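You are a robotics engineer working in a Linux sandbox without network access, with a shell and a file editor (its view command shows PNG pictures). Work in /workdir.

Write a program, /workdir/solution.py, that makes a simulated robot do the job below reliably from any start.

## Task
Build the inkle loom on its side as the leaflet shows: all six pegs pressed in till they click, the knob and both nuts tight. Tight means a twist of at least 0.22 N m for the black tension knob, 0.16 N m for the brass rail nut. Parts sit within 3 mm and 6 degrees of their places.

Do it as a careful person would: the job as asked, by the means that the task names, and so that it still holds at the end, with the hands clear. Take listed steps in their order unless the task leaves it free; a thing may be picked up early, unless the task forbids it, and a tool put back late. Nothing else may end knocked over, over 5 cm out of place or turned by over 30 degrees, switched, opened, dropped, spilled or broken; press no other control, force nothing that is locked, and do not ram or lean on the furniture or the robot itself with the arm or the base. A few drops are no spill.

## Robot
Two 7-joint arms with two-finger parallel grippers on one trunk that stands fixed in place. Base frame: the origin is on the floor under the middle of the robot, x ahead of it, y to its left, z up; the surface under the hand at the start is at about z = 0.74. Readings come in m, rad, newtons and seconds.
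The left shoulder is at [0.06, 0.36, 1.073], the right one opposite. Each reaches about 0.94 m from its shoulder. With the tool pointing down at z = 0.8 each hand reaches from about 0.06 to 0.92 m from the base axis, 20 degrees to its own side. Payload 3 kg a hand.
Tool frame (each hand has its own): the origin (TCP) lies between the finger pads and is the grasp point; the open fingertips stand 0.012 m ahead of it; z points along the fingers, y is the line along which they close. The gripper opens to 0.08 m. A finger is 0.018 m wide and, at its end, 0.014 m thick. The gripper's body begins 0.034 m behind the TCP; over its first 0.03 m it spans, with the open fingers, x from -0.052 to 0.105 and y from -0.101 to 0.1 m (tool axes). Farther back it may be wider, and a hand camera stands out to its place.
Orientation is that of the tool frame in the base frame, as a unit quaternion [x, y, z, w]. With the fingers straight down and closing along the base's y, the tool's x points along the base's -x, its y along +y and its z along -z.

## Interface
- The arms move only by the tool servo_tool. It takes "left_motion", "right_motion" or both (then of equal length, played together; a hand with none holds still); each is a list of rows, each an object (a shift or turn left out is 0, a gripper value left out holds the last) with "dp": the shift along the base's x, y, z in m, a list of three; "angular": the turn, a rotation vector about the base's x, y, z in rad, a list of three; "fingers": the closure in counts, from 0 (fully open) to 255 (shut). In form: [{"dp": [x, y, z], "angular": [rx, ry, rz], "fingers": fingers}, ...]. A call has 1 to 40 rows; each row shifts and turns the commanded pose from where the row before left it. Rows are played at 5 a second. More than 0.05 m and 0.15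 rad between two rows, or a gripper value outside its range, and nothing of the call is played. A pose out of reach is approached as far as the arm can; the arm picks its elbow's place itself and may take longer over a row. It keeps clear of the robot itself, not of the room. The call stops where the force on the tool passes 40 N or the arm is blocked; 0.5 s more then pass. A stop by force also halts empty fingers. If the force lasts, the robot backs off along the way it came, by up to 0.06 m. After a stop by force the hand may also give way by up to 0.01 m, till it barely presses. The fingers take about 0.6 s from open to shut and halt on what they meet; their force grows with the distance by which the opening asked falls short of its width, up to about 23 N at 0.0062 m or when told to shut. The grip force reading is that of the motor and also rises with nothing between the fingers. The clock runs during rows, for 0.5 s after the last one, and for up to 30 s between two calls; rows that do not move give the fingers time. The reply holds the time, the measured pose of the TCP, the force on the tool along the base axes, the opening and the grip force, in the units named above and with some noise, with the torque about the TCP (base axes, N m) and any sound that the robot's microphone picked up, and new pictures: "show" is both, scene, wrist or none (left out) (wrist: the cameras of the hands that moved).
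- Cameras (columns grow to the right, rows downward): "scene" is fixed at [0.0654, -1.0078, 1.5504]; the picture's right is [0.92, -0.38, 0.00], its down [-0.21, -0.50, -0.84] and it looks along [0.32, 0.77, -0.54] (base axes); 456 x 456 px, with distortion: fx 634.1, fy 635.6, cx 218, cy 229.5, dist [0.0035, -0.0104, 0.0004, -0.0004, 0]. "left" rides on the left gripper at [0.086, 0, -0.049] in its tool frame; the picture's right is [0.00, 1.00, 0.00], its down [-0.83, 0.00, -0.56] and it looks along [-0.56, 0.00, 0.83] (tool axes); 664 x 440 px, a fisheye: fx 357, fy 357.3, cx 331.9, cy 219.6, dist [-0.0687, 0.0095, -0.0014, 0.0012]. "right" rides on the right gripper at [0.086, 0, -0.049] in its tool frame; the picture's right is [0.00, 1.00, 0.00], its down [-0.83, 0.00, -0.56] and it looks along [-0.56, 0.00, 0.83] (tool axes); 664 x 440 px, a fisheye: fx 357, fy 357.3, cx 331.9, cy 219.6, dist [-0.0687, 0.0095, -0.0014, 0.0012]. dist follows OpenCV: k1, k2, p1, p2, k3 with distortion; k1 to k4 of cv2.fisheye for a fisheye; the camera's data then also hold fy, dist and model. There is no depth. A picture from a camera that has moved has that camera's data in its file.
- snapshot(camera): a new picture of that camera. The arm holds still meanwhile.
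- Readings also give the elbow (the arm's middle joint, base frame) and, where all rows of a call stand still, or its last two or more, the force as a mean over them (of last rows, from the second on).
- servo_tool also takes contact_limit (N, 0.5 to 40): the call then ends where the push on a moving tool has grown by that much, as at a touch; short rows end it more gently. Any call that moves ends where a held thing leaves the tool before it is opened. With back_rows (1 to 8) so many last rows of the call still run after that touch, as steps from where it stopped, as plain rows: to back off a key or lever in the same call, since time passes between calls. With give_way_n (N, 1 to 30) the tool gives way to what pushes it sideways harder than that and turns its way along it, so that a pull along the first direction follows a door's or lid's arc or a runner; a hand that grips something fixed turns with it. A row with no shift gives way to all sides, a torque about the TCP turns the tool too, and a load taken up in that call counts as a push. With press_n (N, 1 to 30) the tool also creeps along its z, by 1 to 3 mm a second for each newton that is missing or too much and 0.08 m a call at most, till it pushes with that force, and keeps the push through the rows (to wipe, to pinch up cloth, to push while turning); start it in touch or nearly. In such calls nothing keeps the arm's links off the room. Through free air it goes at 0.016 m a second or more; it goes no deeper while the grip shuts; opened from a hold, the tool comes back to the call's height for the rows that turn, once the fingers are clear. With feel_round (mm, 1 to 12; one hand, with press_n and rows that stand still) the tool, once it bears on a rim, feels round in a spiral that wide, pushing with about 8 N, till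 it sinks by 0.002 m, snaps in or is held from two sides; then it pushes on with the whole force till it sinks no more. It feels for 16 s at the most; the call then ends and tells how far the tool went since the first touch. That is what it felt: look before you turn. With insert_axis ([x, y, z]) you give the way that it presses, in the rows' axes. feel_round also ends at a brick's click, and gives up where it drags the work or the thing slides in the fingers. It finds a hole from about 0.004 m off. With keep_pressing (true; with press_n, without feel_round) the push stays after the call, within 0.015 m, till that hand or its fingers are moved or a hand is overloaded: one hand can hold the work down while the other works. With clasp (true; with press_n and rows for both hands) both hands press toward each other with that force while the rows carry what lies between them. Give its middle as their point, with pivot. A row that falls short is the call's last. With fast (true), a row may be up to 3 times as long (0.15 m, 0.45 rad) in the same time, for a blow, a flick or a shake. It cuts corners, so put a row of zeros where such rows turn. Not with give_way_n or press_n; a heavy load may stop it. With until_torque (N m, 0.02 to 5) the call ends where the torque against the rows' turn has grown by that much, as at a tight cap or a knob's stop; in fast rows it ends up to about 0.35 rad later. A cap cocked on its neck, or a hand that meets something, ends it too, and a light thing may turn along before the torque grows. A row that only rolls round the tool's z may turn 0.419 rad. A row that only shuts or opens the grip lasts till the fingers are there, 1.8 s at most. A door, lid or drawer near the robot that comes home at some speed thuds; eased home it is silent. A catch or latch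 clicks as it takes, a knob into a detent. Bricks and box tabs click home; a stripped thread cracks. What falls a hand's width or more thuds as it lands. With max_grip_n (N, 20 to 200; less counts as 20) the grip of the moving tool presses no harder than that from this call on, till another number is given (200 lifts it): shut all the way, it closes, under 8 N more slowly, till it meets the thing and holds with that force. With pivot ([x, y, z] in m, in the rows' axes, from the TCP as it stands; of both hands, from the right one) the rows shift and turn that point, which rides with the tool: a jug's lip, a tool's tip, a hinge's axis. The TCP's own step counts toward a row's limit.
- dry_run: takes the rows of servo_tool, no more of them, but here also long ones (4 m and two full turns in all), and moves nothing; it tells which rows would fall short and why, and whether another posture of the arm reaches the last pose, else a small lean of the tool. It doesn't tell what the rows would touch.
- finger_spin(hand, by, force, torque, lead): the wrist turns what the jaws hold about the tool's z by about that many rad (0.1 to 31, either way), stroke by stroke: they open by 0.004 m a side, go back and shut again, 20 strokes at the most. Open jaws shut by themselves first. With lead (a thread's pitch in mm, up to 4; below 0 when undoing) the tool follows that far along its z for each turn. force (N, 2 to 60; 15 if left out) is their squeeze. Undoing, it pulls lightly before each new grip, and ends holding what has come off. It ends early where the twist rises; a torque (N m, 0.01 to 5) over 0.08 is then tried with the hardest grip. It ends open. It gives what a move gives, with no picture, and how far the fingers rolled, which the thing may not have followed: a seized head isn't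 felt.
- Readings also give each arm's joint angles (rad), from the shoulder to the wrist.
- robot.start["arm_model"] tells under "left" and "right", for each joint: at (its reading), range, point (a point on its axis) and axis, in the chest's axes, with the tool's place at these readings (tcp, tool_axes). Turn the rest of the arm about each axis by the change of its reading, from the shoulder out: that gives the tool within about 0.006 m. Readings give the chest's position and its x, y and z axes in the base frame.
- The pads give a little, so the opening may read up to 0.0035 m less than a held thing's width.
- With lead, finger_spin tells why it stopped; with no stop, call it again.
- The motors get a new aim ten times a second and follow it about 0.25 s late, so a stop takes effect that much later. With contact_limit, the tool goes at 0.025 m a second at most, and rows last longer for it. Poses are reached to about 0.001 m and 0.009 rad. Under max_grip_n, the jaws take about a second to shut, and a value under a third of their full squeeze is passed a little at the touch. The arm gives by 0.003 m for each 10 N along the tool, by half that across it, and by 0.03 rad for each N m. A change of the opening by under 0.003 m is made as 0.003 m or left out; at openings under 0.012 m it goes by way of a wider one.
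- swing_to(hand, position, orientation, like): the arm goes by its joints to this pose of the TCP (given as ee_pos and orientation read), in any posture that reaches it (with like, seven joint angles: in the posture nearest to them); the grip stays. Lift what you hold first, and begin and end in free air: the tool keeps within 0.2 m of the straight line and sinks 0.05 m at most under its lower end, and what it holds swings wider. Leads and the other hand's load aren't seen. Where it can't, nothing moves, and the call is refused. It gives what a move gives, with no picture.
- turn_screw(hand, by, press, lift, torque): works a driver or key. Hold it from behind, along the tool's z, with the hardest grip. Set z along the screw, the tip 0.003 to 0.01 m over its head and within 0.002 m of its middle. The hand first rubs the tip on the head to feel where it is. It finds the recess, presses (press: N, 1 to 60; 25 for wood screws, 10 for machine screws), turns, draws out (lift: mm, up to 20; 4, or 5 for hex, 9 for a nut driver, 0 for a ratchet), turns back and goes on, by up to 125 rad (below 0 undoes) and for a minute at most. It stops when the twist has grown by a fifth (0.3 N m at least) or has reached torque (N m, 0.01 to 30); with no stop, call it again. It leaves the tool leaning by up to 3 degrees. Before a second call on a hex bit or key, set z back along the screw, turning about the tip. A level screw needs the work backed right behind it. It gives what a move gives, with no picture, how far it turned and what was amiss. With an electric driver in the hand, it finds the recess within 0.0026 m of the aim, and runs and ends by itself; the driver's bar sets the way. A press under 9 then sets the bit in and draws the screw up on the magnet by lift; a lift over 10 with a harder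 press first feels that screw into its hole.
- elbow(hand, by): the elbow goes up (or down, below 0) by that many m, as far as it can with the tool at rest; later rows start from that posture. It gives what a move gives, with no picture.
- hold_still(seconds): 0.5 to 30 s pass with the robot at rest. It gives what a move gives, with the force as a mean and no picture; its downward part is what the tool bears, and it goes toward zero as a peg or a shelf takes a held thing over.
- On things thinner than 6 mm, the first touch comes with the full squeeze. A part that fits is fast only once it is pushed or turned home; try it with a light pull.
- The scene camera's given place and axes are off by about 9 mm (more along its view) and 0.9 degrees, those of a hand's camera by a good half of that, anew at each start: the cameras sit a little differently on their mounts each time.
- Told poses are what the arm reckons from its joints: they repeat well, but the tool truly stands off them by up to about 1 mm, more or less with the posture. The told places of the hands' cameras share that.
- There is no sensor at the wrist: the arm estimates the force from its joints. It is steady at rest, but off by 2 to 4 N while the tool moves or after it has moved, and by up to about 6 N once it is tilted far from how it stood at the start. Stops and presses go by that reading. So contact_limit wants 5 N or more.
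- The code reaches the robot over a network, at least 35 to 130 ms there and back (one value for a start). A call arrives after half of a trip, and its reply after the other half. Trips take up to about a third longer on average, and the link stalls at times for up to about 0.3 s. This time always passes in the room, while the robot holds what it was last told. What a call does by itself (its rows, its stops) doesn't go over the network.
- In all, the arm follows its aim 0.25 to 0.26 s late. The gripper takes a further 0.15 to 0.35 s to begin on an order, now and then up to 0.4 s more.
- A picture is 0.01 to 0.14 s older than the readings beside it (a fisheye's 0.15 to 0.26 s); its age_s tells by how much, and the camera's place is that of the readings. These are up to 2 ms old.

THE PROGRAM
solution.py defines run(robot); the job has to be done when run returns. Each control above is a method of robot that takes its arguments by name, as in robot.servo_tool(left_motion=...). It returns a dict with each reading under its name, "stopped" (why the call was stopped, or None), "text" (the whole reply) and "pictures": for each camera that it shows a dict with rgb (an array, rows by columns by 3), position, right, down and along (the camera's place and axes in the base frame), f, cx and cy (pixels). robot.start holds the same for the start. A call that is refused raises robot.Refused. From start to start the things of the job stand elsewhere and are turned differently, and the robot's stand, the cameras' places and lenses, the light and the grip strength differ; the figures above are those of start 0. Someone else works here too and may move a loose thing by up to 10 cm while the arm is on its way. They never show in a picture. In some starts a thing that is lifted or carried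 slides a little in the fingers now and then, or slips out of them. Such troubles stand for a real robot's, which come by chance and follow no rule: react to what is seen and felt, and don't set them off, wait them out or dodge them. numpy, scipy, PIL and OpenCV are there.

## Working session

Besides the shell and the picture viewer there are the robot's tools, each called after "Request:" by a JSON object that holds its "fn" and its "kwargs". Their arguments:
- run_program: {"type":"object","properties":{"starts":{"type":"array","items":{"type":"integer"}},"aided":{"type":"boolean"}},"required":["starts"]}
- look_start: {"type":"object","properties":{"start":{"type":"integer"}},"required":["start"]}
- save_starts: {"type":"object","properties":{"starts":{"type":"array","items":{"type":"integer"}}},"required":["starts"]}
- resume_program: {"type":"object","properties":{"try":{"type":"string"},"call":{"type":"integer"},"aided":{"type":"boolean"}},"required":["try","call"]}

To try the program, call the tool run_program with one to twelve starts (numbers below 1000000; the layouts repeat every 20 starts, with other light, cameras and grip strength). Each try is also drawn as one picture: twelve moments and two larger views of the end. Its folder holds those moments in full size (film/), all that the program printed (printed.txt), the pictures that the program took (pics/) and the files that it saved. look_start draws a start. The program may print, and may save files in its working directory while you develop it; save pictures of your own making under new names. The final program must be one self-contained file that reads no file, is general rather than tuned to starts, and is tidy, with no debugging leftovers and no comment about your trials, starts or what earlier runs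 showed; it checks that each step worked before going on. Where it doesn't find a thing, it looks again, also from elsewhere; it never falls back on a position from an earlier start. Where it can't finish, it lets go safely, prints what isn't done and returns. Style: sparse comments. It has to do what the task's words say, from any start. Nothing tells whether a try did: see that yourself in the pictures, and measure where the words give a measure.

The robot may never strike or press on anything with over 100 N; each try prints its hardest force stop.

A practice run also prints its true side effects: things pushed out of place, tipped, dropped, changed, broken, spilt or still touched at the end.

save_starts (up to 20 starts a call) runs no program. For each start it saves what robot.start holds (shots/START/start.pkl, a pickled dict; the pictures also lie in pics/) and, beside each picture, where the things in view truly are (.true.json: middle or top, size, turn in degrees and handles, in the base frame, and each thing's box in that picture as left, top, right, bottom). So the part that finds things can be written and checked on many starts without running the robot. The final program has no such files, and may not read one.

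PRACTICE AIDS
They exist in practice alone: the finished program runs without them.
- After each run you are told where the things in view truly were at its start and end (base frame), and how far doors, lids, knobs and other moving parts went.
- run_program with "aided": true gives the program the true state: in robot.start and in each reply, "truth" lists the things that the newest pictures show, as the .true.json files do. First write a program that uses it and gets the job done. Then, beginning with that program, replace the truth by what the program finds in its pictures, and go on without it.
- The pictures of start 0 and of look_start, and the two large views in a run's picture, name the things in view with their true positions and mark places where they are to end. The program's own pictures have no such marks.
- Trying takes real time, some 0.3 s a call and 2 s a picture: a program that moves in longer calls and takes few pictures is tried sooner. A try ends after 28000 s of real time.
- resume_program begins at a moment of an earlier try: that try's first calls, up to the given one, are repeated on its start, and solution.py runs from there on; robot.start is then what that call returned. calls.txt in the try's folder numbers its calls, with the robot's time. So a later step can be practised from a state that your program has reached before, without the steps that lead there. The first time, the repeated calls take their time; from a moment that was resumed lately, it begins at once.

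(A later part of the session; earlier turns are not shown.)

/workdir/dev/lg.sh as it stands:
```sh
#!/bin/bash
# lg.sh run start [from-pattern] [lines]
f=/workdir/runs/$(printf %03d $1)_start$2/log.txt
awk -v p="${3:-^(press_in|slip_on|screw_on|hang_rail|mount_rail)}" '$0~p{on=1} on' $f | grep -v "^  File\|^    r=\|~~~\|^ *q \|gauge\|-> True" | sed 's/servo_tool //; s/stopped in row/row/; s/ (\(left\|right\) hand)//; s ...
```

```bash
cd /workdir/dev; for s in 9 13 17 19; do echo "== $s"; n=$(grep -n "TROUBLE" ../runs/023_start$s/log.txt | head -1 | cut -d: -f1); head -$n ../runs/023_start$s/log.txt | tail -24 | grep -v "^ *q " | sed 's/servo_tool //; s/  */ /2g' | cut -c1-150; done
```

```text
== 9
   fit holder q0.88 moved [-0.1 -0.7 0.5] turn [-0. -0. -0.] err[-0. -0.9 -0.2] tilt 0.0/0 p23
   fit peg q0.44 moved [0.2 0.4 0.7] turn [-0. 0. -0.] err[ 0.6 -0.7 0.5] tilt 0.1/0 p24
    #208 left [438. 248. 841.3] F [-0.2, 1.1, -0.6] Tz 0.18 w 0.0176 
 engage left (-35, 82) [#209 p24 t231]
  fit_best peg q0.37 moved [-0.2 -0.4 -4.9] turn [ 2.3 -0.8] err[-1.4 0.2 -4.7] tilt 2.4/1 p25
  fit frame q0.66 moved [-0.2 -0.1 -0.4] turn [-0. -0. -0.] err[ 0.7 -1.2 -1.4] tilt 0.0/0 p25
   #220 left [ 527.3 -120.3 853.8] F [0.7, 1.5, 0.1] Tz 0.11 w 0.0176 stopped in row 6 (left hand): touch
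 press 17 [#221 p25 t247]
   #222 left [ 527.4 -120.5 853.8] F [-0.9, 3.1, 8.1] Tz 0.12 w 0.0176 
   #223 left [ 528.1 -120.8 853.9] F [-0.7, 3.8, 11.4] Tz 0.1 w 0.0176 
   #224 left [ 528.2 -120.7 853.9] F [-0.8, 3.4, 14.7] Tz 0.12 w 0.0176 
   #225 left [ 527.9 -120.7 853.8] F [0.5, 2.3, 17.9] Tz 0.16 w 0.0176 
   #226 left [ 528.1 -120.9 853.8] F [0.3, 3.1, 21.6] Tz 0.17 w 0.0176 
   #227 left [ 527.6 -120.5 853.8] F [2.7, 0.4, 5.8] Tz 0.14 w 0.0176 
  -> 0.000
 straddle peg (-35, 82) 20 [#229 p25 t254]
   #230 left [ 525.6 -119.8 879.9] F [2.2, 2.4, -0.7] Tz 0.11 w 0.0 
  gauge peg (-35, 82) [#236 p26 t265]
   fit frame q0.60 moved [0.8 0.2 0.7] turn [ 0. -0. 0.1] err[ 0.5 -1.1 -0.7] tilt 0.0/0 p26
   fit_best peg q0.30 moved [-86.7 -21.7 80.3] turn [ 0.6 -0.6] err[-80.6 13.1 0.5] tilt 0.8/0 p26
   -> 0.270
 TROUBLE the peg is not in its hole [#244 p26]
== 13
 fetch peg (-35, 82) [#281 p28 t298]
  pick peg left yaw3.14 pitch-0.00 lean-0.00 local[-0. -0. -6.] m0.30 [#281 p28 t298]
   fit holder q0.88 moved [-0. -0.8 -0.1] turn [-0. 0. -0.] err[ 0.7 -0.1 0.2] tilt 0.0/0 p29
   fit peg q0.56 moved [ 0. -0.2 0.4] turn [ 0. -0. 0.] err[0.7 0.4 1. ] tilt 0.2/0 p30
    #296 left [545.7 302.3 841.1] F [0.0, -0.5, 0.6] Tz 0.1 w 0.0179 
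 engage left (-35, 82) [#297 p30 t318]
  fit_best peg q0.59 moved [-0.2 0.3 -8. ] turn [4.3 0.8] err[-2.8 -0.3 -7.2] tilt 4.3/0 p31
  fit frame q0.62 moved [-0.3 -0.8 -0.1] turn [-0. -0. -0.] err[-0.2 0. -0.4] tilt 0.0/0 p31
 press 17 [#312 p31 t335]
   #313 left [582.4 12.2 854. ] F [-0.1, -0.9, 4.1] Tz 0.01 w 0.0179 
   #314 left [582.4 12.1 853.9] F [-1.0, 0.0, 8.2] Tz 0.02 w 0.0179 
   #315 left [582.9 11.9 853.9] F [-1.4, 0.1, 12.1] Tz 0.02 w 0.0179 
   #316 left [582.9 11.9 854. ] F [-1.4, 0.1, 15.4] Tz 0.02 w 0.0179 
   #317 left [582.9 11.6 854. ] F [-0.9, -0.3, 18.2] Tz 0.05 w 0.0179 
   #318 left [581.6 12.7 853.8] F [0.7, -2.7, 2.1] Tz 0.0 w 0.0179 
  -> 0.001
 straddle peg (-35, 82) 20 [#320 p31 t341]
   #321 left [582.1 12.7 883.7] F [0.2, -1.2, -0.5] Tz -0.02 w 0.0 
  gauge peg (-35, 82) [#327 p32 t351]
   fit frame q0.74 moved [0.6 1. 0.3] turn [-0. -0. -0.] err[ 0.4 1. -0.1] tilt 0.0/0 p32
   fit_best peg q0.23 moved [81.9 35.5 83.9] turn [-0.2 1.1] err[50.5 4.8 28.8] tilt 1.1/90 p32
 TROUBLE the peg is not in its hole [#329 p32]
== 17
  pick peg left yaw3.14 pitch-0.00 lean-0.00 local[-0. -0. -6.] m0.34 [#285 p28 t293]
   fit holder q0.91 moved [ 0.1 -0.5 -0.1] turn [-0. -0. -0.2] err[ 1.6 0.3 -0.3] tilt 0.0/0 p29
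   fit peg q0.45 moved [-0.1 0.1 0.5] turn [ 0. 0. -0.] err[1.4 0.8 0. ] tilt 0.2/0 p30
    #312 left [502.7 285.8 840.5] F [0.4, -0.2, -1.0] Tz 0.09 w 0.018 
 engage left (-35, 82) [#313 p30 t321]
  fit_best peg q0.57 moved [-0.1 0.2 -7.3] turn [2.9 0.1] err[-1.2 0.8 -6.9] tilt 2.9/0 p31
  fit frame q0.57 moved [-0.2 0.3 -0.1] turn [-0. -0. 0.] err[ 1. 0. -0.8] tilt 0.0/0 p31
 press 17 [#328 p31 t337]
   #329 left [531.5 -5.4 853.8] F [1.6, -0.9, 3.2] Tz 0.06 w 0.018 
   #330 left [531.6 -5.6 853.8] F [0.5, 0.1, 6.7] Tz 0.05 w 0.018 
   #331 left [532.1 -5.9 853.9] F [0.7, 0.0, 9.6] Tz 0.09 w 0.018 
   #332 left [531.8 -5.6 853.8] F [1.2, 0.4, 13.8] Tz 0.11 w 0.018 
   #333 left [532. -6. 853.8] F [1.2, 0.7, 17.2] Tz 0.1 w 0.018 
   #334 left [532.5 -5.9 853.7] F [0.9, 0.7, 20.9] Tz 0.08 w 0.018 
   #335 left [530.6 -4.7 853.4] F [2.0, -1.5, 2.1] Tz -0.21 w 0.018 
  -> 0.001
 straddle peg (-35, 82) 20 [#337 p31 t345]
   #338 left [531. -3.9 883.1] F [0.3, 1.0, -1.2] Tz -0.04 w 0.0 
  gauge peg (-35, 82) [#344 p32 t354]
   fit frame q0.70 moved [ 0.1 0.3 -0.1] turn [-0. 0. 0.1] err[ 1.1 0.4 -0.9] tilt 0.0/0 p32
   fit_best peg q0.15 moved [83.6 31.6 79.9] turn [-0.7 0.2] err[46.2 8.1 24. ] tilt 0.7/90 p32
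 TROUBLE the peg is not in its hole [#347 p32]
== 19
  pick peg left yaw3.14 pitch-0.00 lean-0.00 local[-0. -0. -6.] m0.35 [#308 p29 t355]
   fit holder q0.89 moved [ 0. 0.2 -0. ] turn [ 0. -0. -0.] err[0.1 1.9 0.1] tilt 0.0/0 p30
   fit peg q0.44 moved [-0.1 0.3 0.4] turn [-0. -0. -0.] err[-0.1 1.3 0.5] tilt 0.2/0 p31
    #335 left [494.1 303.3 840.9] F [-0.8, 1.6, -0.1] Tz 0.11 w 0.018 
 engage left (-35, 82) [#336 p31 t386]
  fit_best peg q0.61 moved [ 0.1 0.3 -4.7] turn [ 2.5 -0.2] err[-1.5 1.4 -4.1] tilt 2.6/0 p32
  fit frame q0.60 moved [-0.1 0.4 -0.1] turn [-0. -0. -0.1] err[0.3 0.8 0. ] tilt 0.0/0 p32
   #351 left [531.6 14.4 854.1] F [-0.3, 1.7, 0.0] Tz 0.12 w 0.018 stopped in row 6 (left hand): touch
   #352 left [531.5 14.3 854.1] F [-0.4, 1.8, 0.2] Tz 0.13 w 0.018 stopped in row 2 (left hand): touch
 press 17 [#352 p32 t407]
   #353 left [531.5 14.2 854.1] F [-1.0, 2.5, 4.4] Tz 0.13 w 0.018 
   #354 left [531.4 13.9 854.1] F [-1.6, 3.3, 9.0] Tz 0.14 w 0.018 
   #355 left [531.2 13.4 853.7] F [-2.2, 4.0, 13.7] Tz 0.14 w 0.018 
   #356 left [531.1 13.6 853.7] F [-2.1, 2.8, 17.4] Tz 0.12 w 0.018 
   #357 left [531.1 14.7 854.8] F [0.4, 1.3, 0.1] Tz 0.11 w 0.018 
  -> 0.000
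 straddle peg (-35, 82) 20 [#359 p32 t413]
   #360 left [531.2 14.6 884.7] F [0.2, 1.9, -0.9] Tz -0.07 w 0.0 
  gauge peg (-35, 82) [#366 p33 t425]
   fit frame q0.70 moved [-0.1 -0. -0.2] turn [ 0. -0. 0.] err[ 0.2 0.8 -0.1] tilt 0.0/0 p33
   fit_best peg q0.24 moved [82. 35.1 81.9] turn [0.1 0.8] err[-61.9 0.1 2.8] tilt 0.8/0 p33
 TROUBLE the peg is not in its hole [#371 p33]
```

```bash
cd /workdir/dev; s=15; n=$(grep -n "TROUBLE" ../runs/023_start$s/log.txt | head -2 | tail -1| cut -d: -f1); head -$((n+3)) ../runs/023_start$s/log.txt | tail -50 | grep -v "^ *q " | sed 's/servo_tool //; s/  */ /2g' | cut -c1-170; grep -n "passed\|40 N" ../runs/023_start10/log.txt
```

```text
  fit_best nut q0.76 moved [ 5.1 160.2 103.2] turn [-0.4 0.6] err[-0. 0.2 -0.9] tilt 0.7/0 p83
  -> -0.294
screw_on nut (160, 0) [#759 p83 t1232]
 fetch nut (160, 0) [#759 p83 t1232]
  find nut [#759 p83 t1232]
   examine nut [#759 p83 t1232]
    recognise nut q0.73 [ 539.7 -286.1 760.6] err[-0.3 -0.1 -0.4] tilt 0.0/0
    -> True
  pick nut right yaw1.31 pitch0.00 lean0.00 local[0. 0. 4.] m0.26 [#770 p85 t1245]
   fit nut q0.80 moved [-0.2 -0.1 0.1] turn [-0. 0. 0.] err[-0.5 -0.3 -0.3] tilt 0.0/0 p87
    #798 right [ 538.9 -286.2 764.3] F [0.8, -0.8, 1.5] Tz -0.2 w 0.0228 
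 engage right (160, 0) [#799 p87 t1278]
  fit_best nut q0.70 moved [ 0.1 1.1 -0.3] turn [ 0.3 -0.3] err[ 0.1 -0. -1. ] tilt 0.4/0 p88
  fit frame q0.55 moved [-0.4 -0.2 0.5] turn [ 0. -0. 0.2] err[-0.5 -0.5 -1.2] tilt 0.0/0 p88
   #808 right [390.3 -93.1 881.3] F [0.8, -0.4, 2.5] Tz -0.19 w 0.0227 stopped in row 6 (right hand): touch
  #810 right [390.3 -93.1 881.3] F [1.3, -0.9, 2.5] Tz -0.22 w 0.0227 stopped in row 3 (right hand): touch
  #811 finger_spin right [390.3 -92.3 878.9] F [0.8, -0.7, 2.4] Tz -0.22 w 0.0363 fingers rolled: 12.566 strokes: 6
 gauge nut (160, 0) [#813 p89 t1342]
  fit frame q0.47 moved [-0.5 -1.2 0.3] turn [-0. -0. -0.1] err[-1. -0.8 -0.9] tilt 0.0/0 p89
  fit_best nut q0.63 moved [ -4.9 -159.5 107.2] turn [ 0.5 -1. ] err[-0.9 0.2 -0.2] tilt 1.1/0 p89
  -> 3.653
  #820 finger_spin right [390.2 -92.5 877.9] F [0.3, 0.7, 0.1] Tz -0.3 w 0.0363 fingers rolled: 12.566 strokes: 6
 gauge nut (160, 0) [#822 p90 t1400]
  fit frame q0.48 moved [-0.3 -0.7 0.2] turn [-0. -0. -0.] err[-0.3 -1.5 -0.7] tilt 0.0/0 p90
  fit_best nut q0.66 moved [ -5.1 -159.3 104.9] turn [ 0.2 -0.5] err[-0.4 -0.4 -0.3] tilt 0.5/0 p90
  -> 1.442
  #829 finger_spin right [389.3 -93.6 875.3] F [1.1, -1.1, 0.8] Tz -0.23 w 0.0363 fingers rolled: 12.566 strokes: 6
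 gauge nut (160, 0) [#831 p91 t1459]
  fit frame q0.46 moved [-0.2 -0.2 -0.1] turn [-0. 0. -0.1] err[-0.6 -0.8 -0.8] tilt 0.0/0 p91
  fit_best nut q0.58 moved [ -5.5 -159.6 103.3] turn [ 0.2 -0. ] err[-1. -0.9 -0.1] tilt 0.2/0 p91
  -> -0.248
  #838 finger_spin right [389.6 -94.4 875.8] F [0.9, 0.3, 0.9] Tz -0.28 w 0.0363 the twist at the wrist rose to the torque asked for fingers rolled: 0.209 strokes: 2
 gauge nut (160, 0) [#840 p92 t1478]
  fit frame q0.45 moved [ 0.8 0.1 -0. ] turn [-0. 0. 0.] err[ 0.2 -0.7 -0.9] tilt 0.0/0 p92
  fit_best nut q0.63 moved [ -5.4 -159.7 103.3] turn [-0.3 0.2] err[-0.1 0.1 -0. ] tilt 0.4/0 p92
  -> -0.186
 tighten right nut (160, 0) [#840 p92 t1478]
   #841 right [389.6 -94.4 875.8] F [0.7, 0.0, 1.3] Tz -0.3 w 0.0231 
  fit frame q0.29 moved [ 0.2 4.3 -0.4] turn [-0. 0. 0.2] err[ 0.4 3.9 -1.3] tilt 0.0/0 p93
  fit frame q0.16 moved [-3.1 5.6 0. ] turn [ 0. -0. 2.2] err[ 9.7 1. -0.8] tilt 0.0/0 p93
  TROUBLE the frame is not where it was [#844 p93]
recover nut (160, 0) [#844 p93 t1482]
 find_plate frame [#844 p93 t1482]
   #848 right [ 359.6 -642.8 1029.4] F [0.1, -1.1, 2.3] Tz -0.31 w 0.0 stopped in row 1 (right hand): the held thing left the tool heard: thud, thud
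  TROUBLE the right hand was stopped on its way [#848 p93]
recover nut (160, 0) [#848 p93 t1488]
 find_plate frame [#848 p93 t1488]
  match frame [#853 p94 t1494]
197:    #421 servo_tool left [ 408.2 -278.8  761.9] F [0.2, 1.3, 0.5] Tz -0.01 w 0.0401 stopped in row 1 (left hand): the force on the tool passed its limit a
```

```bash
cd /workdir/dev; f() { grep -v "^ *q " | sed 's/servo_tool //; s/  */ /2g' | cut -c1-190; }; sed -n 188,204p ../runs/023_start10/log.txt | f; echo; echo ==12; n=$(grep -n "TROUBLE the nut" ../runs/023_start12/log.txt | head -1 | cut -d: -f1); tail -n +$((n-3)) ../runs/023_start12/log.txt | f | head -64; grep -c "straddle peg" ../runs/02[13]_start*/log.txt | tr '\n' ' '
```

```text
  find washer [#381 p34 t414]
   examine washer [#381 p34 t414]
    recognise washer q0.56 [ 408. -279.2 757.9] err[-0. -1.2 -0.1] tilt 0.0/0
    recognise nut q0.74 [ 492.7 -362.5 760.9] err[-0.3 -1.5 -0.1] tilt 0.0/0
    -> True
  pick washer left yaw0.26 pitch0.00 lean-0.00 local[0. 0. 4.] m-0.18 [#396 p36 t441]
   fit washer q0.59 moved [ 0.4 0.2 -0.5] turn [0. 0. 0.] err[ 0.3 -0.9 -0.6] tilt 0.0/0 p38
    #421 left [ 408.2 -278.8 761.9] F [0.2, 1.3, 0.5] Tz -0.01 w 0.0401 stopped in row 1 (left hand): the force on the tool passed its limit a
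    #423 left [ 408.5 -278.9 762.7] F [0.1, 1.0, -0.1] Tz 0.02 w 0.0303 
 engage left (-125, 113) [#424 p38 t483]
  fit_best washer q0.28 moved [-0. -0.1 -0.2] turn [0.2 1.3] err[-0.1 0.2 -0.7] tilt 1.3/1 p39
  fit frame q0.48 moved [-0.5 0.6 -0.2] turn [ 0. 0. -0.] err[-0.1 -0.9 -1. ] tilt 0.0/0 p39
 gauge washer (-125, 113) [#443 p40 t504]
  fit frame q0.46 moved [ 0. -0.1 -0.2] turn [ 0. 0. -0.] err[-0.1 -1.1 -1.2] tilt 0.0/0 p40
  fit_best washer q0.63 moved [137.7 98.3 1.7] turn [0.8 0.2] err[ 0.3 -1.3 -0. ] tilt 0.8/0 p40

==12
    #734 right [ 419.4 -318.2 766.3] F [0.0, -0.2, 0.4] Tz -0.04 w 0.0231 
 engage right (-160, 0) [#735 p85 t1005]
   #736 right [ 419.4 -318.4 796.7] F [-0.5, 1.1, 0.1] Tz 0.03 w 0.0 stopped in row 1 (right hand): the held thing left the tool
  TROUBLE the nut slipped out of the fingers [#736 p85]
recover nut (-160, 0) [#736 p85 t1006]
 find_plate frame [#736 p85 t1006]
  match frame [#742 p86 t1016]
   fit frame q0.45 moved [-0.7 1.6 0.1] turn [0. 0. 0.8] err[-1.6 3.1 -0.4] tilt 0.0/0 p86
   -> True
screw_on nut (-160, 0) [#742 p86 t1016]
 fetch nut (-160, 0) [#742 p86 t1016]
  find nut [#742 p86 t1016]
   examine nut [#742 p86 t1016]
    recognise nut q0.73 [ 419.2 -316.6 761.4] err[0.2 1.4 0.4] tilt 0.0/0
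    -> True
  pick nut right yaw-2.88 pitch0.00 lean0.00 local[0. 0. 4.] m0.21 [#752 p88 t1031]
   fit nut q0.77 moved [-0.3 -0.5 0. ] turn [-0. -0. -0.] err[-0.1 0.9 0.4] tilt 0.0/0 p90
    #778 right [ 418.8 -316.9 765.7] F [-1.5, -0.2, -0.3] Tz -0.08 w 0.0227 
 engage right (-160, 0) [#779 p90 t1069]
  fit_best nut q0.70 moved [-0.2 1.2 0.1] turn [ 0.5 -0. ] err[-1.4 1. -0.1] tilt 0.5/0 p91
  fit frame q0.28 moved [-1.9 -1. -0. ] turn [ 0. -0. 1.1] err[-3.4 0.7 -0.4] tilt 0.0/0 p91
  TROUBLE the frame is not where it was [#785 p91]
recover nut (-160, 0) [#785 p91 t1075]
 find_plate frame [#785 p91 t1075]
  match frame [#791 p92 t1084]
   fit frame q0.47 moved [-0.6 1.6 0.1] turn [ 0. -0. 0.9] err[-1.5 3. -0.4] tilt 0.0/0 p92
   -> True
 set_down right [#791 p92 t1084]
   #801 right [ 420.2 -317.7 768.5] F [0.7, -0.9, 0.8] Tz 0.1 w 0.0231 stopped in row 7 (right hand): touch
   #802 right [ 420.1 -317.7 768.5] F [0.6, -0.3, 0.4] Tz -0.03 w 0.0231 stopped in row 2 (right hand): touch
screw_on nut (-160, 0) [#805 p92 t1108]
 fetch nut (-160, 0) [#805 p92 t1108]
  find nut [#805 p92 t1108]
   examine nut [#805 p92 t1108]
    recognise nut q0.75 [ 419.9 -315.9 761.6] err[-0.1 2.1 0.6] tilt 0.0/0
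    -> True
  pick nut right yaw-2.88 pitch0.00 lean0.00 local[0. 0. 4.] m0.21 [#817 p94 t1130]
   fit nut q0.75 moved [-0.8 -0.7 -0.4] turn [0. 0. 0.] err[-0.9 1.4 0.2] tilt 0.0/0 p96
    #840 right [ 419.6 -316.5 765. ] F [-0.6, 0.1, -0.3] Tz -0.09 w 0.0231 
 engage right (-160, 0) [#841 p96 t1165]
  fit_best nut q0.72 moved [-0.3 1.1 0.8] turn [-0.1 -0.2] err[-0.5 1.5 0.6] tilt 0.2/1 p97
  fit frame q0.27 moved [-1.1 -0.8 0. ] turn [0. 0. 0.9] err[-2.6 1.1 -0.4] tilt 0.0/0 p97
  TROUBLE the frame is not where it was [#847 p97]
recover nut (-160, 0) [#847 p97 t1171]
 find_plate frame [#847 p97 t1171]
  match frame [#853 p98 t1180]
   fit frame q0.49 moved [-0.4 1.5 0.1] turn [ 0. -0. 0.9] err[-1.3 3. -0.4] tilt 0.0/0 p98
   -> True
 set_down right [#853 p98 t1180]
   #861 right [ 419.6 -317.4 769.6] F [-1.7, 0.8, -0.2] Tz -0.01 w 0.0231 stopped in row 6 (right hand): touch
   #862 right [ 419.6 -317.3 769.6] F [-1.3, 0.9, -0.4] Tz 0.02 w 0.0231 stopped in row 2 (right hand): touch
screw_on nut (-160, 0) [#865 p98 t1202]
 fetch nut (-160, 0) [#865 p98 t1202]
  find nut [#865 p98 t1202]
   examine nut [#865 p98 t1202]
    recognise nut q0.77 [ 419.8 -315.6 761.5] err[-0.2 1.4 0.5] tilt 0.0/0
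    -> True
  pick nut right yaw-2.88 pitch0.00 lean0.00 local[0. 0. 4.] m0.21 [#877 p100 t1224]
   fit nut q0.79 moved [-0.7 -0.5 -0.8] turn [-0. -0. 0.] err[-0.9 1. -0.3] tilt 0.0/0 p102
    #900 right [ 419. -316.4 764.5] F [0.0, 0.6, 0.2] Tz -0.11 w 0.0231 
 engage right (-160, 0) [#901 p102 t1260]
  fit_best nut q0.74 moved [-0.7 1.2 1.2] turn [ 0.6 -0.6] err[-0.9 1. -0.4] tilt 0.9/0 p103
  fit frame q0.25 moved [-2.8 -0.8 -0.2] turn [ 0. -0. 1.] err[-4.1 1. -0.6] tilt 0.0/0 p103
  TROUBLE the frame is not where it was [#907 p103]
../runs/021_start1/log.txt:0 ../runs/021_start11/log.txt:0 ../runs/021_start14/log.txt:0 ../runs/021_start16/log.txt:0 ../runs/021_start2/log.txt:0 ../runs/021_start4/log.txt:0 ../runs/021_start5/log.txt:0 ../runs/021_start6/log.txt:0 ../runs/021_start7/log.txt:0 ../runs/021_start8/log.txt:3 ../runs/023_start0/log.txt:0 ../runs/023_start10/log.txt:0 ../runs/023_start12/log.txt:0 ../runs/023_start13/log.txt:1 ../runs/023_start15/log.txt:0 ../runs/023_start17/log.txt:1 ../runs/023_start18/log.txt:0 ../runs/023_start19/log.txt:1 ../runs/023_start3/log.txt:0 ../runs/023_start9/log.txt:1 
```

```bash
cd /workdir/dev; python3 rv.py next 23:13:31 23:17:31 23:15:93 23:15:92
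```

```text
(no output)
```

View /workdir/dev/a.png

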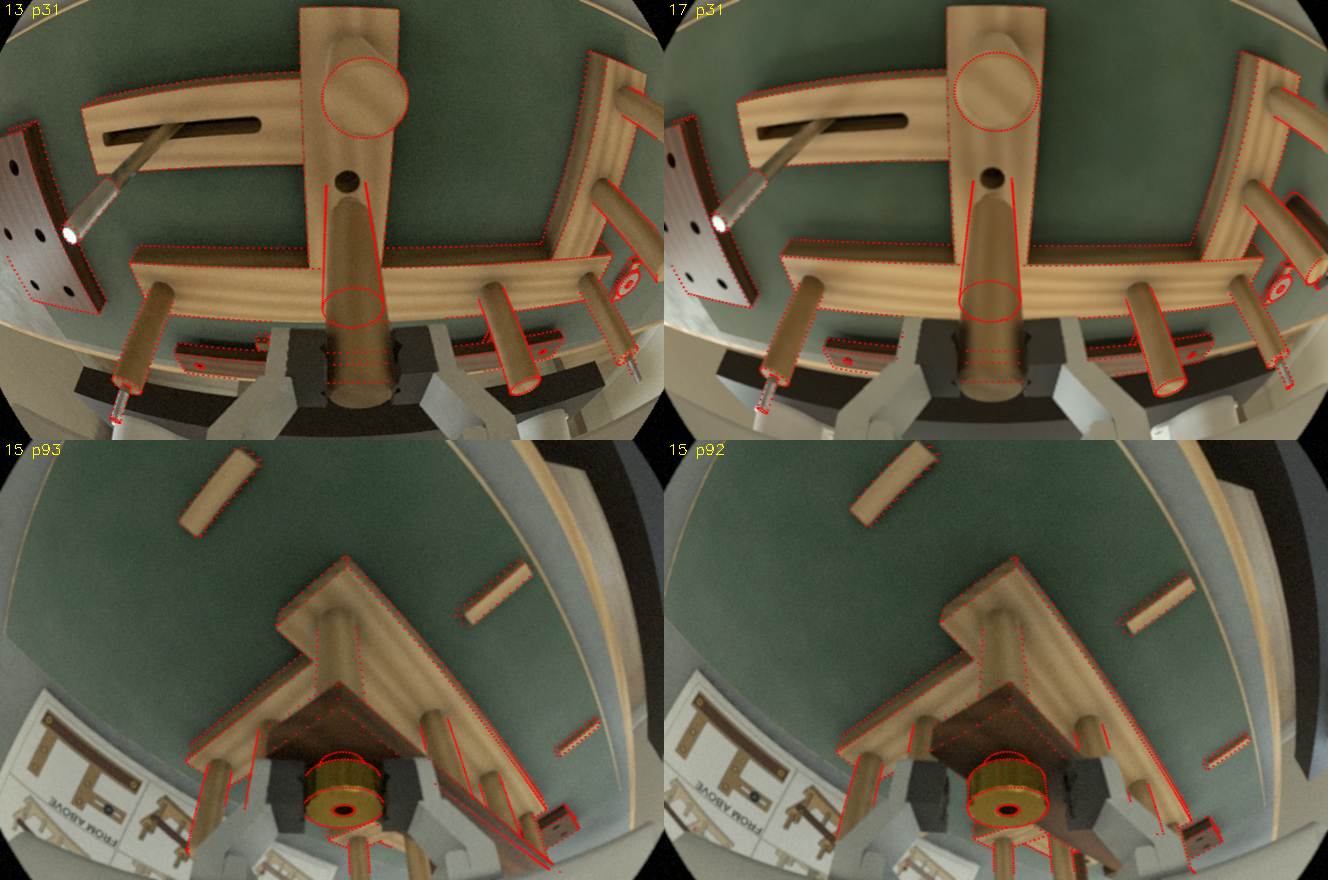

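```bash
cd /workdir/dev; python3 rv.py same 23:12:86,91,97 23:15:93
```

```text
(no output)
```

View /workdir/dev/a.png

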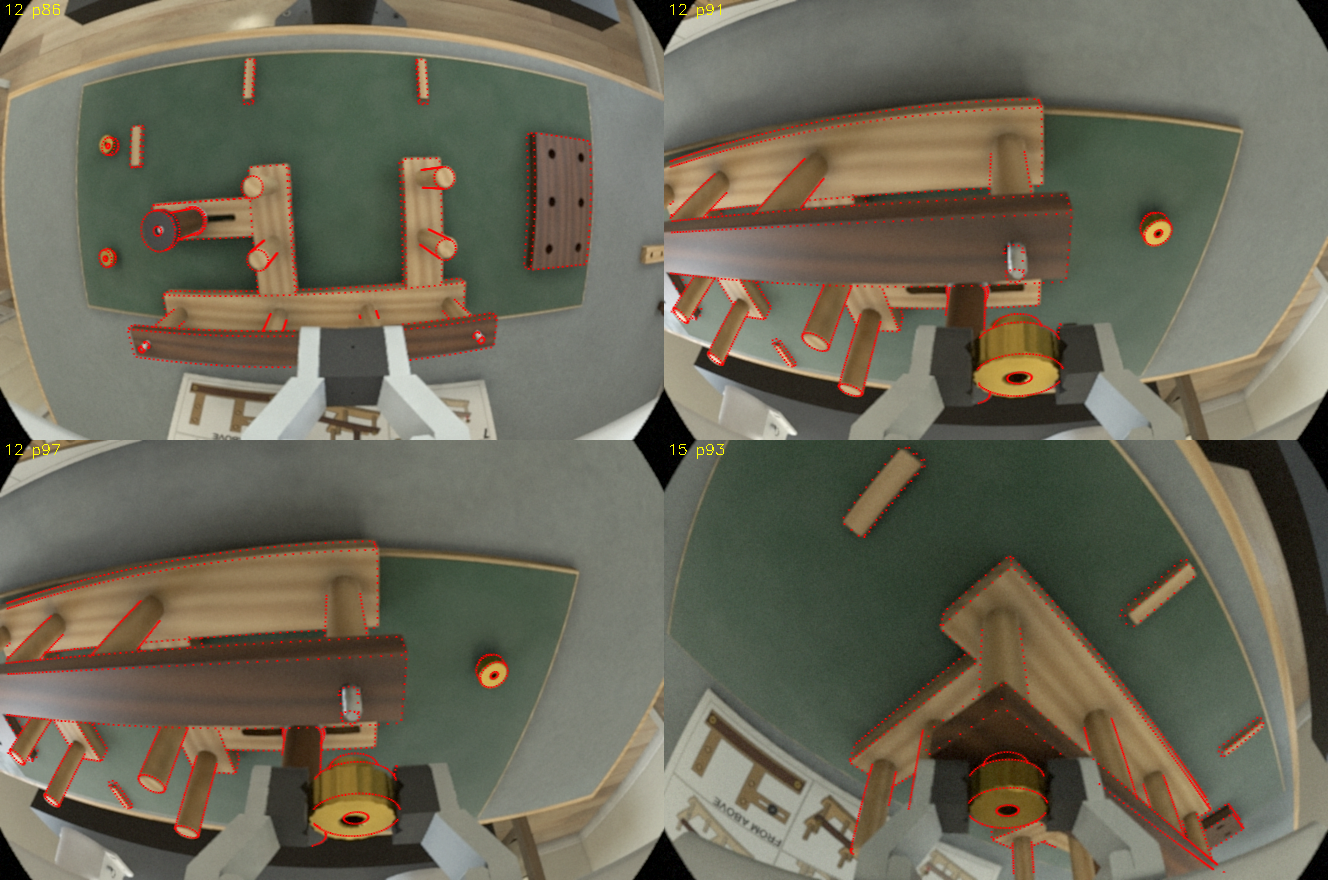

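```bash
cd /workdir/runs; grep -B4 "slipped out" 0{1,2}*/log.txt | grep "left the tool\|slipped\| w 0.0[0-9]* *$" | sed 's/servo_tool //; s/\/log.txt//; s/  */ /g; s/stopped in//; s/F \[.*Tz [-0-9.]*//' | cut -c1-130 | head -70; cd ../dev; ./lg.sh 23 0 '^press_in' 40 | grep -v fit
```

```text
020_start0- #173 right [ 548.7 -395.5 900.2]  w 0.0  row 5 (right hand): the held thing left the tool
020_start0: TROUBLE the nut slipped out of the fingers [#173 p24]
020_start0- #319 right [ 614.9 -157.9 909.4]  w 0.0  row 6 (right hand): the held thing left the tool
020_start0: TROUBLE the nut slipped out of the fingers [#319 p37]
020_start3- #180 right [ 396.9 -224.7 876.8]  w 0.0  row 4 (right hand): the held thing left the tool
020_start3: TROUBLE the nut slipped out of the fingers [#180 p24]
020_start3- #456 left [ 429.9 -256.1 918.9]  w 0.0  row 6 (left hand): the held thing left the tool heard: thud
020_start3: TROUBLE the nut slipped out of the fingers [#456 p51]
021_start16- #469 right [ 584.8 -337.9 843.7]  w 0.0  row 1 (right hand): the held thing left the tool
021_start16: TROUBLE the sleeve slipped out of the fingers [#469 p44]
021_start16- #762 right [ 637.3 -365.1 908.9]  w 0.0  row 5 (right hand): the held thing left the tool
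021_start16: TROUBLE the nut slipped out of the fingers [#762 p74]
022_start15- #124 right [287.3 103. 767.2]  w 0.0316 
022_start15- #125 right [287.8 102.2 791.4]  w 0.0  row 5 (right hand): the held thing left the tool
022_start15: TROUBLE the rail slipped out of the fingers [#125 p20]
023_start12- #456 right [ 629.7 -352.5 813.7]  w 0.0273 
023_start12- #460 right [ 572.8 -263.8 959.8]  w 0.0  row 4 (right hand): the held thing left the tool heard: thud
023_start12: TROUBLE the sleeve slipped out of the fingers [#460 p44]
023_start12- #734 right [ 419.4 -318.2 766.3]  w 0.0231 
023_start12- #736 right [ 419.4 -318.4 796.7]  w 0.0  row 1 (right hand): the held thing left the tool
023_start12: TROUBLE the nut slipped out of the fingers [#736 p85]
023_start12- #958 right [ 419.7 -316.2 764.7]  w 0.0231 
023_start12- #959 right [ 419.3 -316.1 788.8]  w 0.0  row 5 (right hand): the held thing left the tool
023_start12: TROUBLE the nut slipped out of the fingers [#959 p108]
023_start12- #999 right [ 418.8 -316.2 764.4]  w 0.0231 
023_start12- #1003 right [ 497.1 -276.3 910.9]  w 0.0  row 3 (right hand): the held thing left the tool heard: thud
023_start12: TROUBLE the nut slipped out of the fingers [#1003 p113]
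023_start3- #434 right [502.5 204.6 873.1]  w 0.0  row 1 (right hand): the held thing left the tool
023_start3: TROUBLE the washer slipped out of the fingers [#434 p39]
press_in peg (-35, 0) #90p16
 fetch peg (-35, 0) #90p16
  pick peg left yaw-2.36 pitch-0.00 lean-0.00 local[-0.1 0. -6. ] m0.34 #90p16
    #110 left [484.1 226.4 840.8] F [1.0, 1.4, -1.3] Tz 0.15 w 0.0178 
 engage left (-35, 0) #111p18
   #121 left [613.2 -33.8 848.6] F [-0.7, -0.5, -3.5] Tz 0.04 w 0.0178 row 6: touch
 press 17 #122p19
   #123 left [613.5 -33.8 848. ] F [-2.0, 0.6, 3.9] Tz 0.05 w 0.0178 
   #124 left [613.4 -33.9 847.1] F [-3.0, 1.1, 5.6] Tz 0.06 w 0.0178 
   #125 left [614. -34.3 846.4] F [-3.2, 1.4, 7.7] Tz 0.05 w 0.0178 
   #126 left [613.9 -34.3 846.1] F [-2.7, 1.0, 9.7] Tz 0.06 w 0.0178 
   #127 left [613.8 -34.6 845.3] F [-2.9, 1.5, 12.2] Tz 0.07 w 0.0178 
   #128 left [613.5 -34.1 841.8] F [-2.3, 0.2, 8.8] Tz 0.1 w 0.0178 heard: snap
   #129 left [613.5 -34.2 841.7] F [-0.9, 0.1, 2.9] Tz 0.1 w 0.0178 
  -> 0.007
press_in peg (65, 0) #131p19
 fetch peg (65, 0) #131p19
  pick peg left yaw-0.79 pitch-0.01 lean0.00 local[ 0. -0. -6.] m0.29 #131p19
    #158 left [543.4 226.5 841. ] F [0.7, -0.8, -1.5] Tz 0.1 w 0.0178 
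 engage left (65, 0) #159p21
   #174 left [612.8 65.3 849.9] F [0.4, 0.1, -2.5] Tz 0.1 w 0.0178 row 6: touch
   #175 left [612.9 65.3 849.6] F [-0.2, 0.2, -2.3] Tz 0.09 w 0.0178 row 2: touch
 press 17 #175p22
   #176 left [613. 65.2 849.6] F [-0.5, 0.5, 1.2] Tz 0.1 w 0.0178 
   #177 left [613. 65.3 848.1] F [-0.9, 0.5, 2.6] Tz 0.07 w 0.0178 
   #178 left [613.3 65.2 847.5] F [-1.5, 0.9, 5.6] Tz 0.06 w 0.0178 
   #179 left [613.1 65.2 847. ] F [-0.7, 0.3, 7.7] Tz 0.08 w 0.0178 
   #180 left [613.4 64.8 846.2] F [-0.8, 0.5, 9.8] Tz 0.1 w 0.0178 
   #181 left [613.9 65. 845.5] F [-0.6, -0.6, 11.8] Tz 0.11 w 0.0178 
   #182 left [613.7 65. 842.2] F [1.1, 0.3, 8.5] Tz 0.14 w 0.0178 heard: snap
   #183 left [612.2 65.9 841.9] F [2.9, 0.1, 1.0] Tz 0.14 w 0.0178 
  -> 0.007
```

```bash
cd /workdir/dev; f() { grep -v "^ *q " | sed 's/servo_tool //; s/  */ /2g' | cut -c1-170; }; n=$(grep -n "TROUBLE the washer" ../runs/023_start3/log.txt | head -1 | cut -d: -f1); tail -n +$((n-7)) ../runs/023_start3/log.txt | f | head -50; sed -n 425,436p ../runs/023_start3/calls.txt | cut -c1-120
```

```text
    #418 right [ 380.1 -177.4 769.6] F [-1.2, -0.8, 0.8] Tz 0.12 w 0.0448 stopped in row 6 (right hand): touch
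    #419 right [ 380. -177.4 769.6] F [-1.6, -1.1, 0.6] Tz 0.11 w 0.0448 stopped in row 1 (right hand): touch
    #421 right [ 379. -177.6 770.2] F [-1.6, -1.1, -0.8] Tz 0.09 w 0.0298 
 engage right (-125, 113) [#422 p38 t478]
  fit_best washer q0.25 moved [ 0.2 -0.1 -0.9] turn [3.7 1.6] err[ 0.8 1.1 -0.4] tilt 4.1/0 p39
  fit frame q0.66 moved [-1.4 3. -0.5] turn [-0. 0. -0.] err[ 0.2 0.8 -0.8] tilt 0.0/0 p39
   #434 right [502.5 204.6 873.1] F [-0.5, 0.6, -2.3] Tz 0.06 w 0.0 stopped in row 1 (right hand): the held thing left the tool
  TROUBLE the washer slipped out of the fingers [#434 p39]
recover washer (-125, 113) [#434 p39 t490]
 find_plate frame [#434 p39 t490]
  match frame [#443 p40 t502]
   fit frame q0.58 moved [-0.5 1.5 0. ] turn [-0. -0. -0.8] err[ 0.5 -0.1 -0.5] tilt 0.0/0 p40
   -> True
slip_on washer (-125, 113) [#443 p40 t502]
 fetch washer (-125, 113) [#443 p40 t502]
  find washer [#443 p40 t502]
   examine washer [#443 p40 t502]
    -> False
   examine washer [#460 p43 t522]
    recognise knob q0.03 [593.3 308.3 759.9] err[ 89.3 505.3 1.3] tilt 78.7/0
    -> False
   examine washer [#471 p45 t534]
    recognise washer q0.01 [623.2 108.6 761.3] err[229.2 -63.4 -8.7] tilt 0.0/0
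    recognise sleeve q0.06 [668.9 -23.2 763.7] err[101.9 264.8 -21.3] tilt 96.3/0
    -> False
   examine washer [#489 p48 t555]
    recognise washer q0.02 [610. 60.8 760.4] err[ 216. -111.2 -9.6] tilt 0.0/0
    recognise sleeve q0.03 [669.2 -18.9 762. ] err[102.2 269.1 -23. ] tilt 90.0/0
    recognise knob q0.05 [600.7 130.8 753.3] err[102.7 327.9 -4.7] tilt 90.0/0
    -> False
   examine washer [#500 p50 t567]
    -> False
   examine washer [#518 p53 t587]
    -> False
   examine washer [#529 p55 t599]
    recognise washer q0.08 [265.7 -94.3 758.4] err[-128.3 -266.3 -11.6] tilt 0.0/0
    -> False
   examine washer [#554 p58 t637]
    recognise washer q0.09 [264.1 -97.5 756.3] err[-129.9 -269.5 -13.7] tilt 0.0/0
    -> False
   examine washer [#575 p61 t669]
     DRY left hand would fall short: row 12, 13 (row 12: joint 1, 7 at its end (1 is at the shoulder); short by 0.007 m and 0.122 rad; another posture of the arm reaches 
    swing [#586 p62 t683]
    -> False
   examine washer [#599 p64 t705]
    recognise sleeve q0.74 [ 567.5 -287.6 784.2] err[ 0.5 0.4 -0.8] tilt 0.0/0
    -> False
   examine washer [#619 p67 t729]
    recognise sleeve q0.04 [669.5 -19. 762.5] err[102.5 269. -22.5] tilt 90.0/0
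    recognise knob q0.05 [640.7 46.4 763. ] err[142.6 242.9 5.6] tilt 100.6/0
425 483.2 s servo_tool
426 484.1 s servo_tool
427 485.2 s hold_still
428 485.2 s snapshot
429 486.7 s servo_tool
430 487.6 s servo_tool
431 488.4 s servo_tool
432 489.2 s servo_tool
433 489.9 s servo_tool
434 490.3 s servo_tool
435 491.4 s servo_tool
436 491.5 s dry_run
```

```bash
cd /workdir/dev; for r in 21 23; do for f in ../runs/0${r}_start*/log.txt; do echo $f $(grep -A6 "pick washer" $f | grep "pick washer\|fit washer\| w 0" | head -5 | sed 's/servo_tool //; s/turn.*err/err/; s/F \[.*Tz [-0-9.]*//; s/stopped.*//; s/\[#.*//; s/tilt.*//; s/moved//') | sed 's/..\/runs\///; s/\/log.txt//' | cut -c1-250; done; done; python3 rv.py same 23:3:37,38,39,40
```

```text
021_start1 pick washer left yaw-2.36 pitch0.00 lean0.00 local[ 0. 0. 11.6] m-0.22 fit washer q0.62 [-0.4 -0.4 -1.1] err[-0.2 0.1 -0.6] pick washer left yaw-2.36 pitch0.00 lean-0.00 local[ 0. 0. 11.6] m-0.22 fit washer q0.61 [-0.1 -0.5 -1.3] err[-0. -
021_start11 pick washer right yaw1.31 pitch0.00 lean0.00 local[ 0. 0. 11.6] m-0.09 fit washer q0.62 [ 0.6 0.1 -0.5] err[ 0.5 0.8 -0.8] #381 right [ 426.4 -322.9 769.1] w 0.0451 #382 right [ 426.1 -322.8 769.1] w 0.0451
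021_start14 pick washer right yaw0.52 pitch0.00 lean-0.00 local[ 0. 0. 10.] m-0.18 fit washer q0.59 [ 0.1 0.2 -0.1] err[-0.5 -0.2 0.2]
021_start16 pick washer right yaw-0.26 pitch0.00 lean-0.00 local[0. 0. 4.] m0.27 fit washer q0.58 [-0. 0.1 -0.2] err[-0.5 0.2 0.4]
021_start2 pick washer right yaw0.79 pitch0.00 lean-0.00 local[ 0. 0. 11.6] m-0.15 fit washer q0.60 [ 0.1 -0.2 -0. ] err[-0.4 -0.6 0.3]
021_start4 pick washer left yaw-1.31 pitch0.00 lean-0.00 local[ 0. 0. 11.6] m-0.17 fit washer q0.54 [ 0.2 -1.7 -0.5] err[ 1. -0.7 0.5] #427 left [ 476.7 -124. 769.4] w 0.0451
021_start5 pick washer left yaw-2.88 pitch0.00 lean-0.00 local[0. 0. 4.] m-0.35 fit washer q0.58 [ 0.1 0.2 -0.4] err[-0. 0. 0.1]
021_start6 pick washer left yaw-2.88 pitch0.00 lean0.00 local[0. 0. 4.] m0.15 fit washer q0.59 [-0.5 -0.3 -0.8] err[ 0.3 -0.6 -0.2]
021_start7 pick washer left yaw0.26 pitch0.00 lean-0.00 local[0. 0. 4.] m-0.13 fit washer q0.60 [0.3 0.1 0. ] err[-0.9 -0.7 0.6]
021_start8 pick washer left yaw0.26 pitch0.00 lean0.00 local[0. 0. 4.] m-0.15 fit washer q0.60 [1.7 0.4 0.4] err[1. 1.5 0.8]
023_start0 pick washer right yaw3.14 pitch0.00 lean-0.00 local[0. 0. 4.] m0.32 fit washer q0.60 [-0.2 0.1 -0. ] err[ 0.5 -0.2 0.3] #398 right [ 473.8 -293.4 762.8] w 0.0311
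023_start10 pick washer left yaw0.26 pitch0.00 lean-0.00 local[0. 0. 4.] m-0.18 fit washer q0.59 [ 0.4 0.2 -0.5] err[ 0.3 -0.9 -0.6] #421 left [ 408.2 -278.8 761.9] w 0.0401 #423 left [ 408.5 -278.9 762.7] w 0.0303
023_start12 pick washer right yaw1.05 pitch0.00 lean-0.00 local[ 0. 0. 11.6] m-0.07 fit washer q0.62 [-0.2 -0.1 0.1] err[-0.4 1.3 0.5] #405 right [ 423.4 -271.5 769.2] w 0.0304
023_start13
023_start15 pick washer left yaw-2.62 pitch0.00 lean0.00 local[0. 0. 4.] m-0.09 fit washer q0.61 [-0.5 0.3 0.2] err[-1. -0.6 0.3] #417 left [ 383.3 -187.1 762.6] w 0.0302
023_start17
023_start18 pick washer right yaw0.26 pitch0.00 lean0.00 local[ 0. 0. 10.] m-0.62 fit washer q0.60 [ 0.2 -0.1 0.2] err[ 0.7 0.3 -0.2] #470 right [ 413.2 -325.9 767.8] w 0.0304
023_start19
023_start3 pick washer right yaw1.31 pitch0.00 lean-0.00 local[ 0. 0. 11.6] m-0.09 fit washer q0.66 [ 0.1 -0.3 -0.2] err[ 0.1 0.3 -0. ] #418 right [ 380.1 -177.4 769.6] w 0.0448 #419 right [ 380. -177.4 769.6] w 0.0448 #421 right [ 379. -177.6 770.2]
023_start9
```

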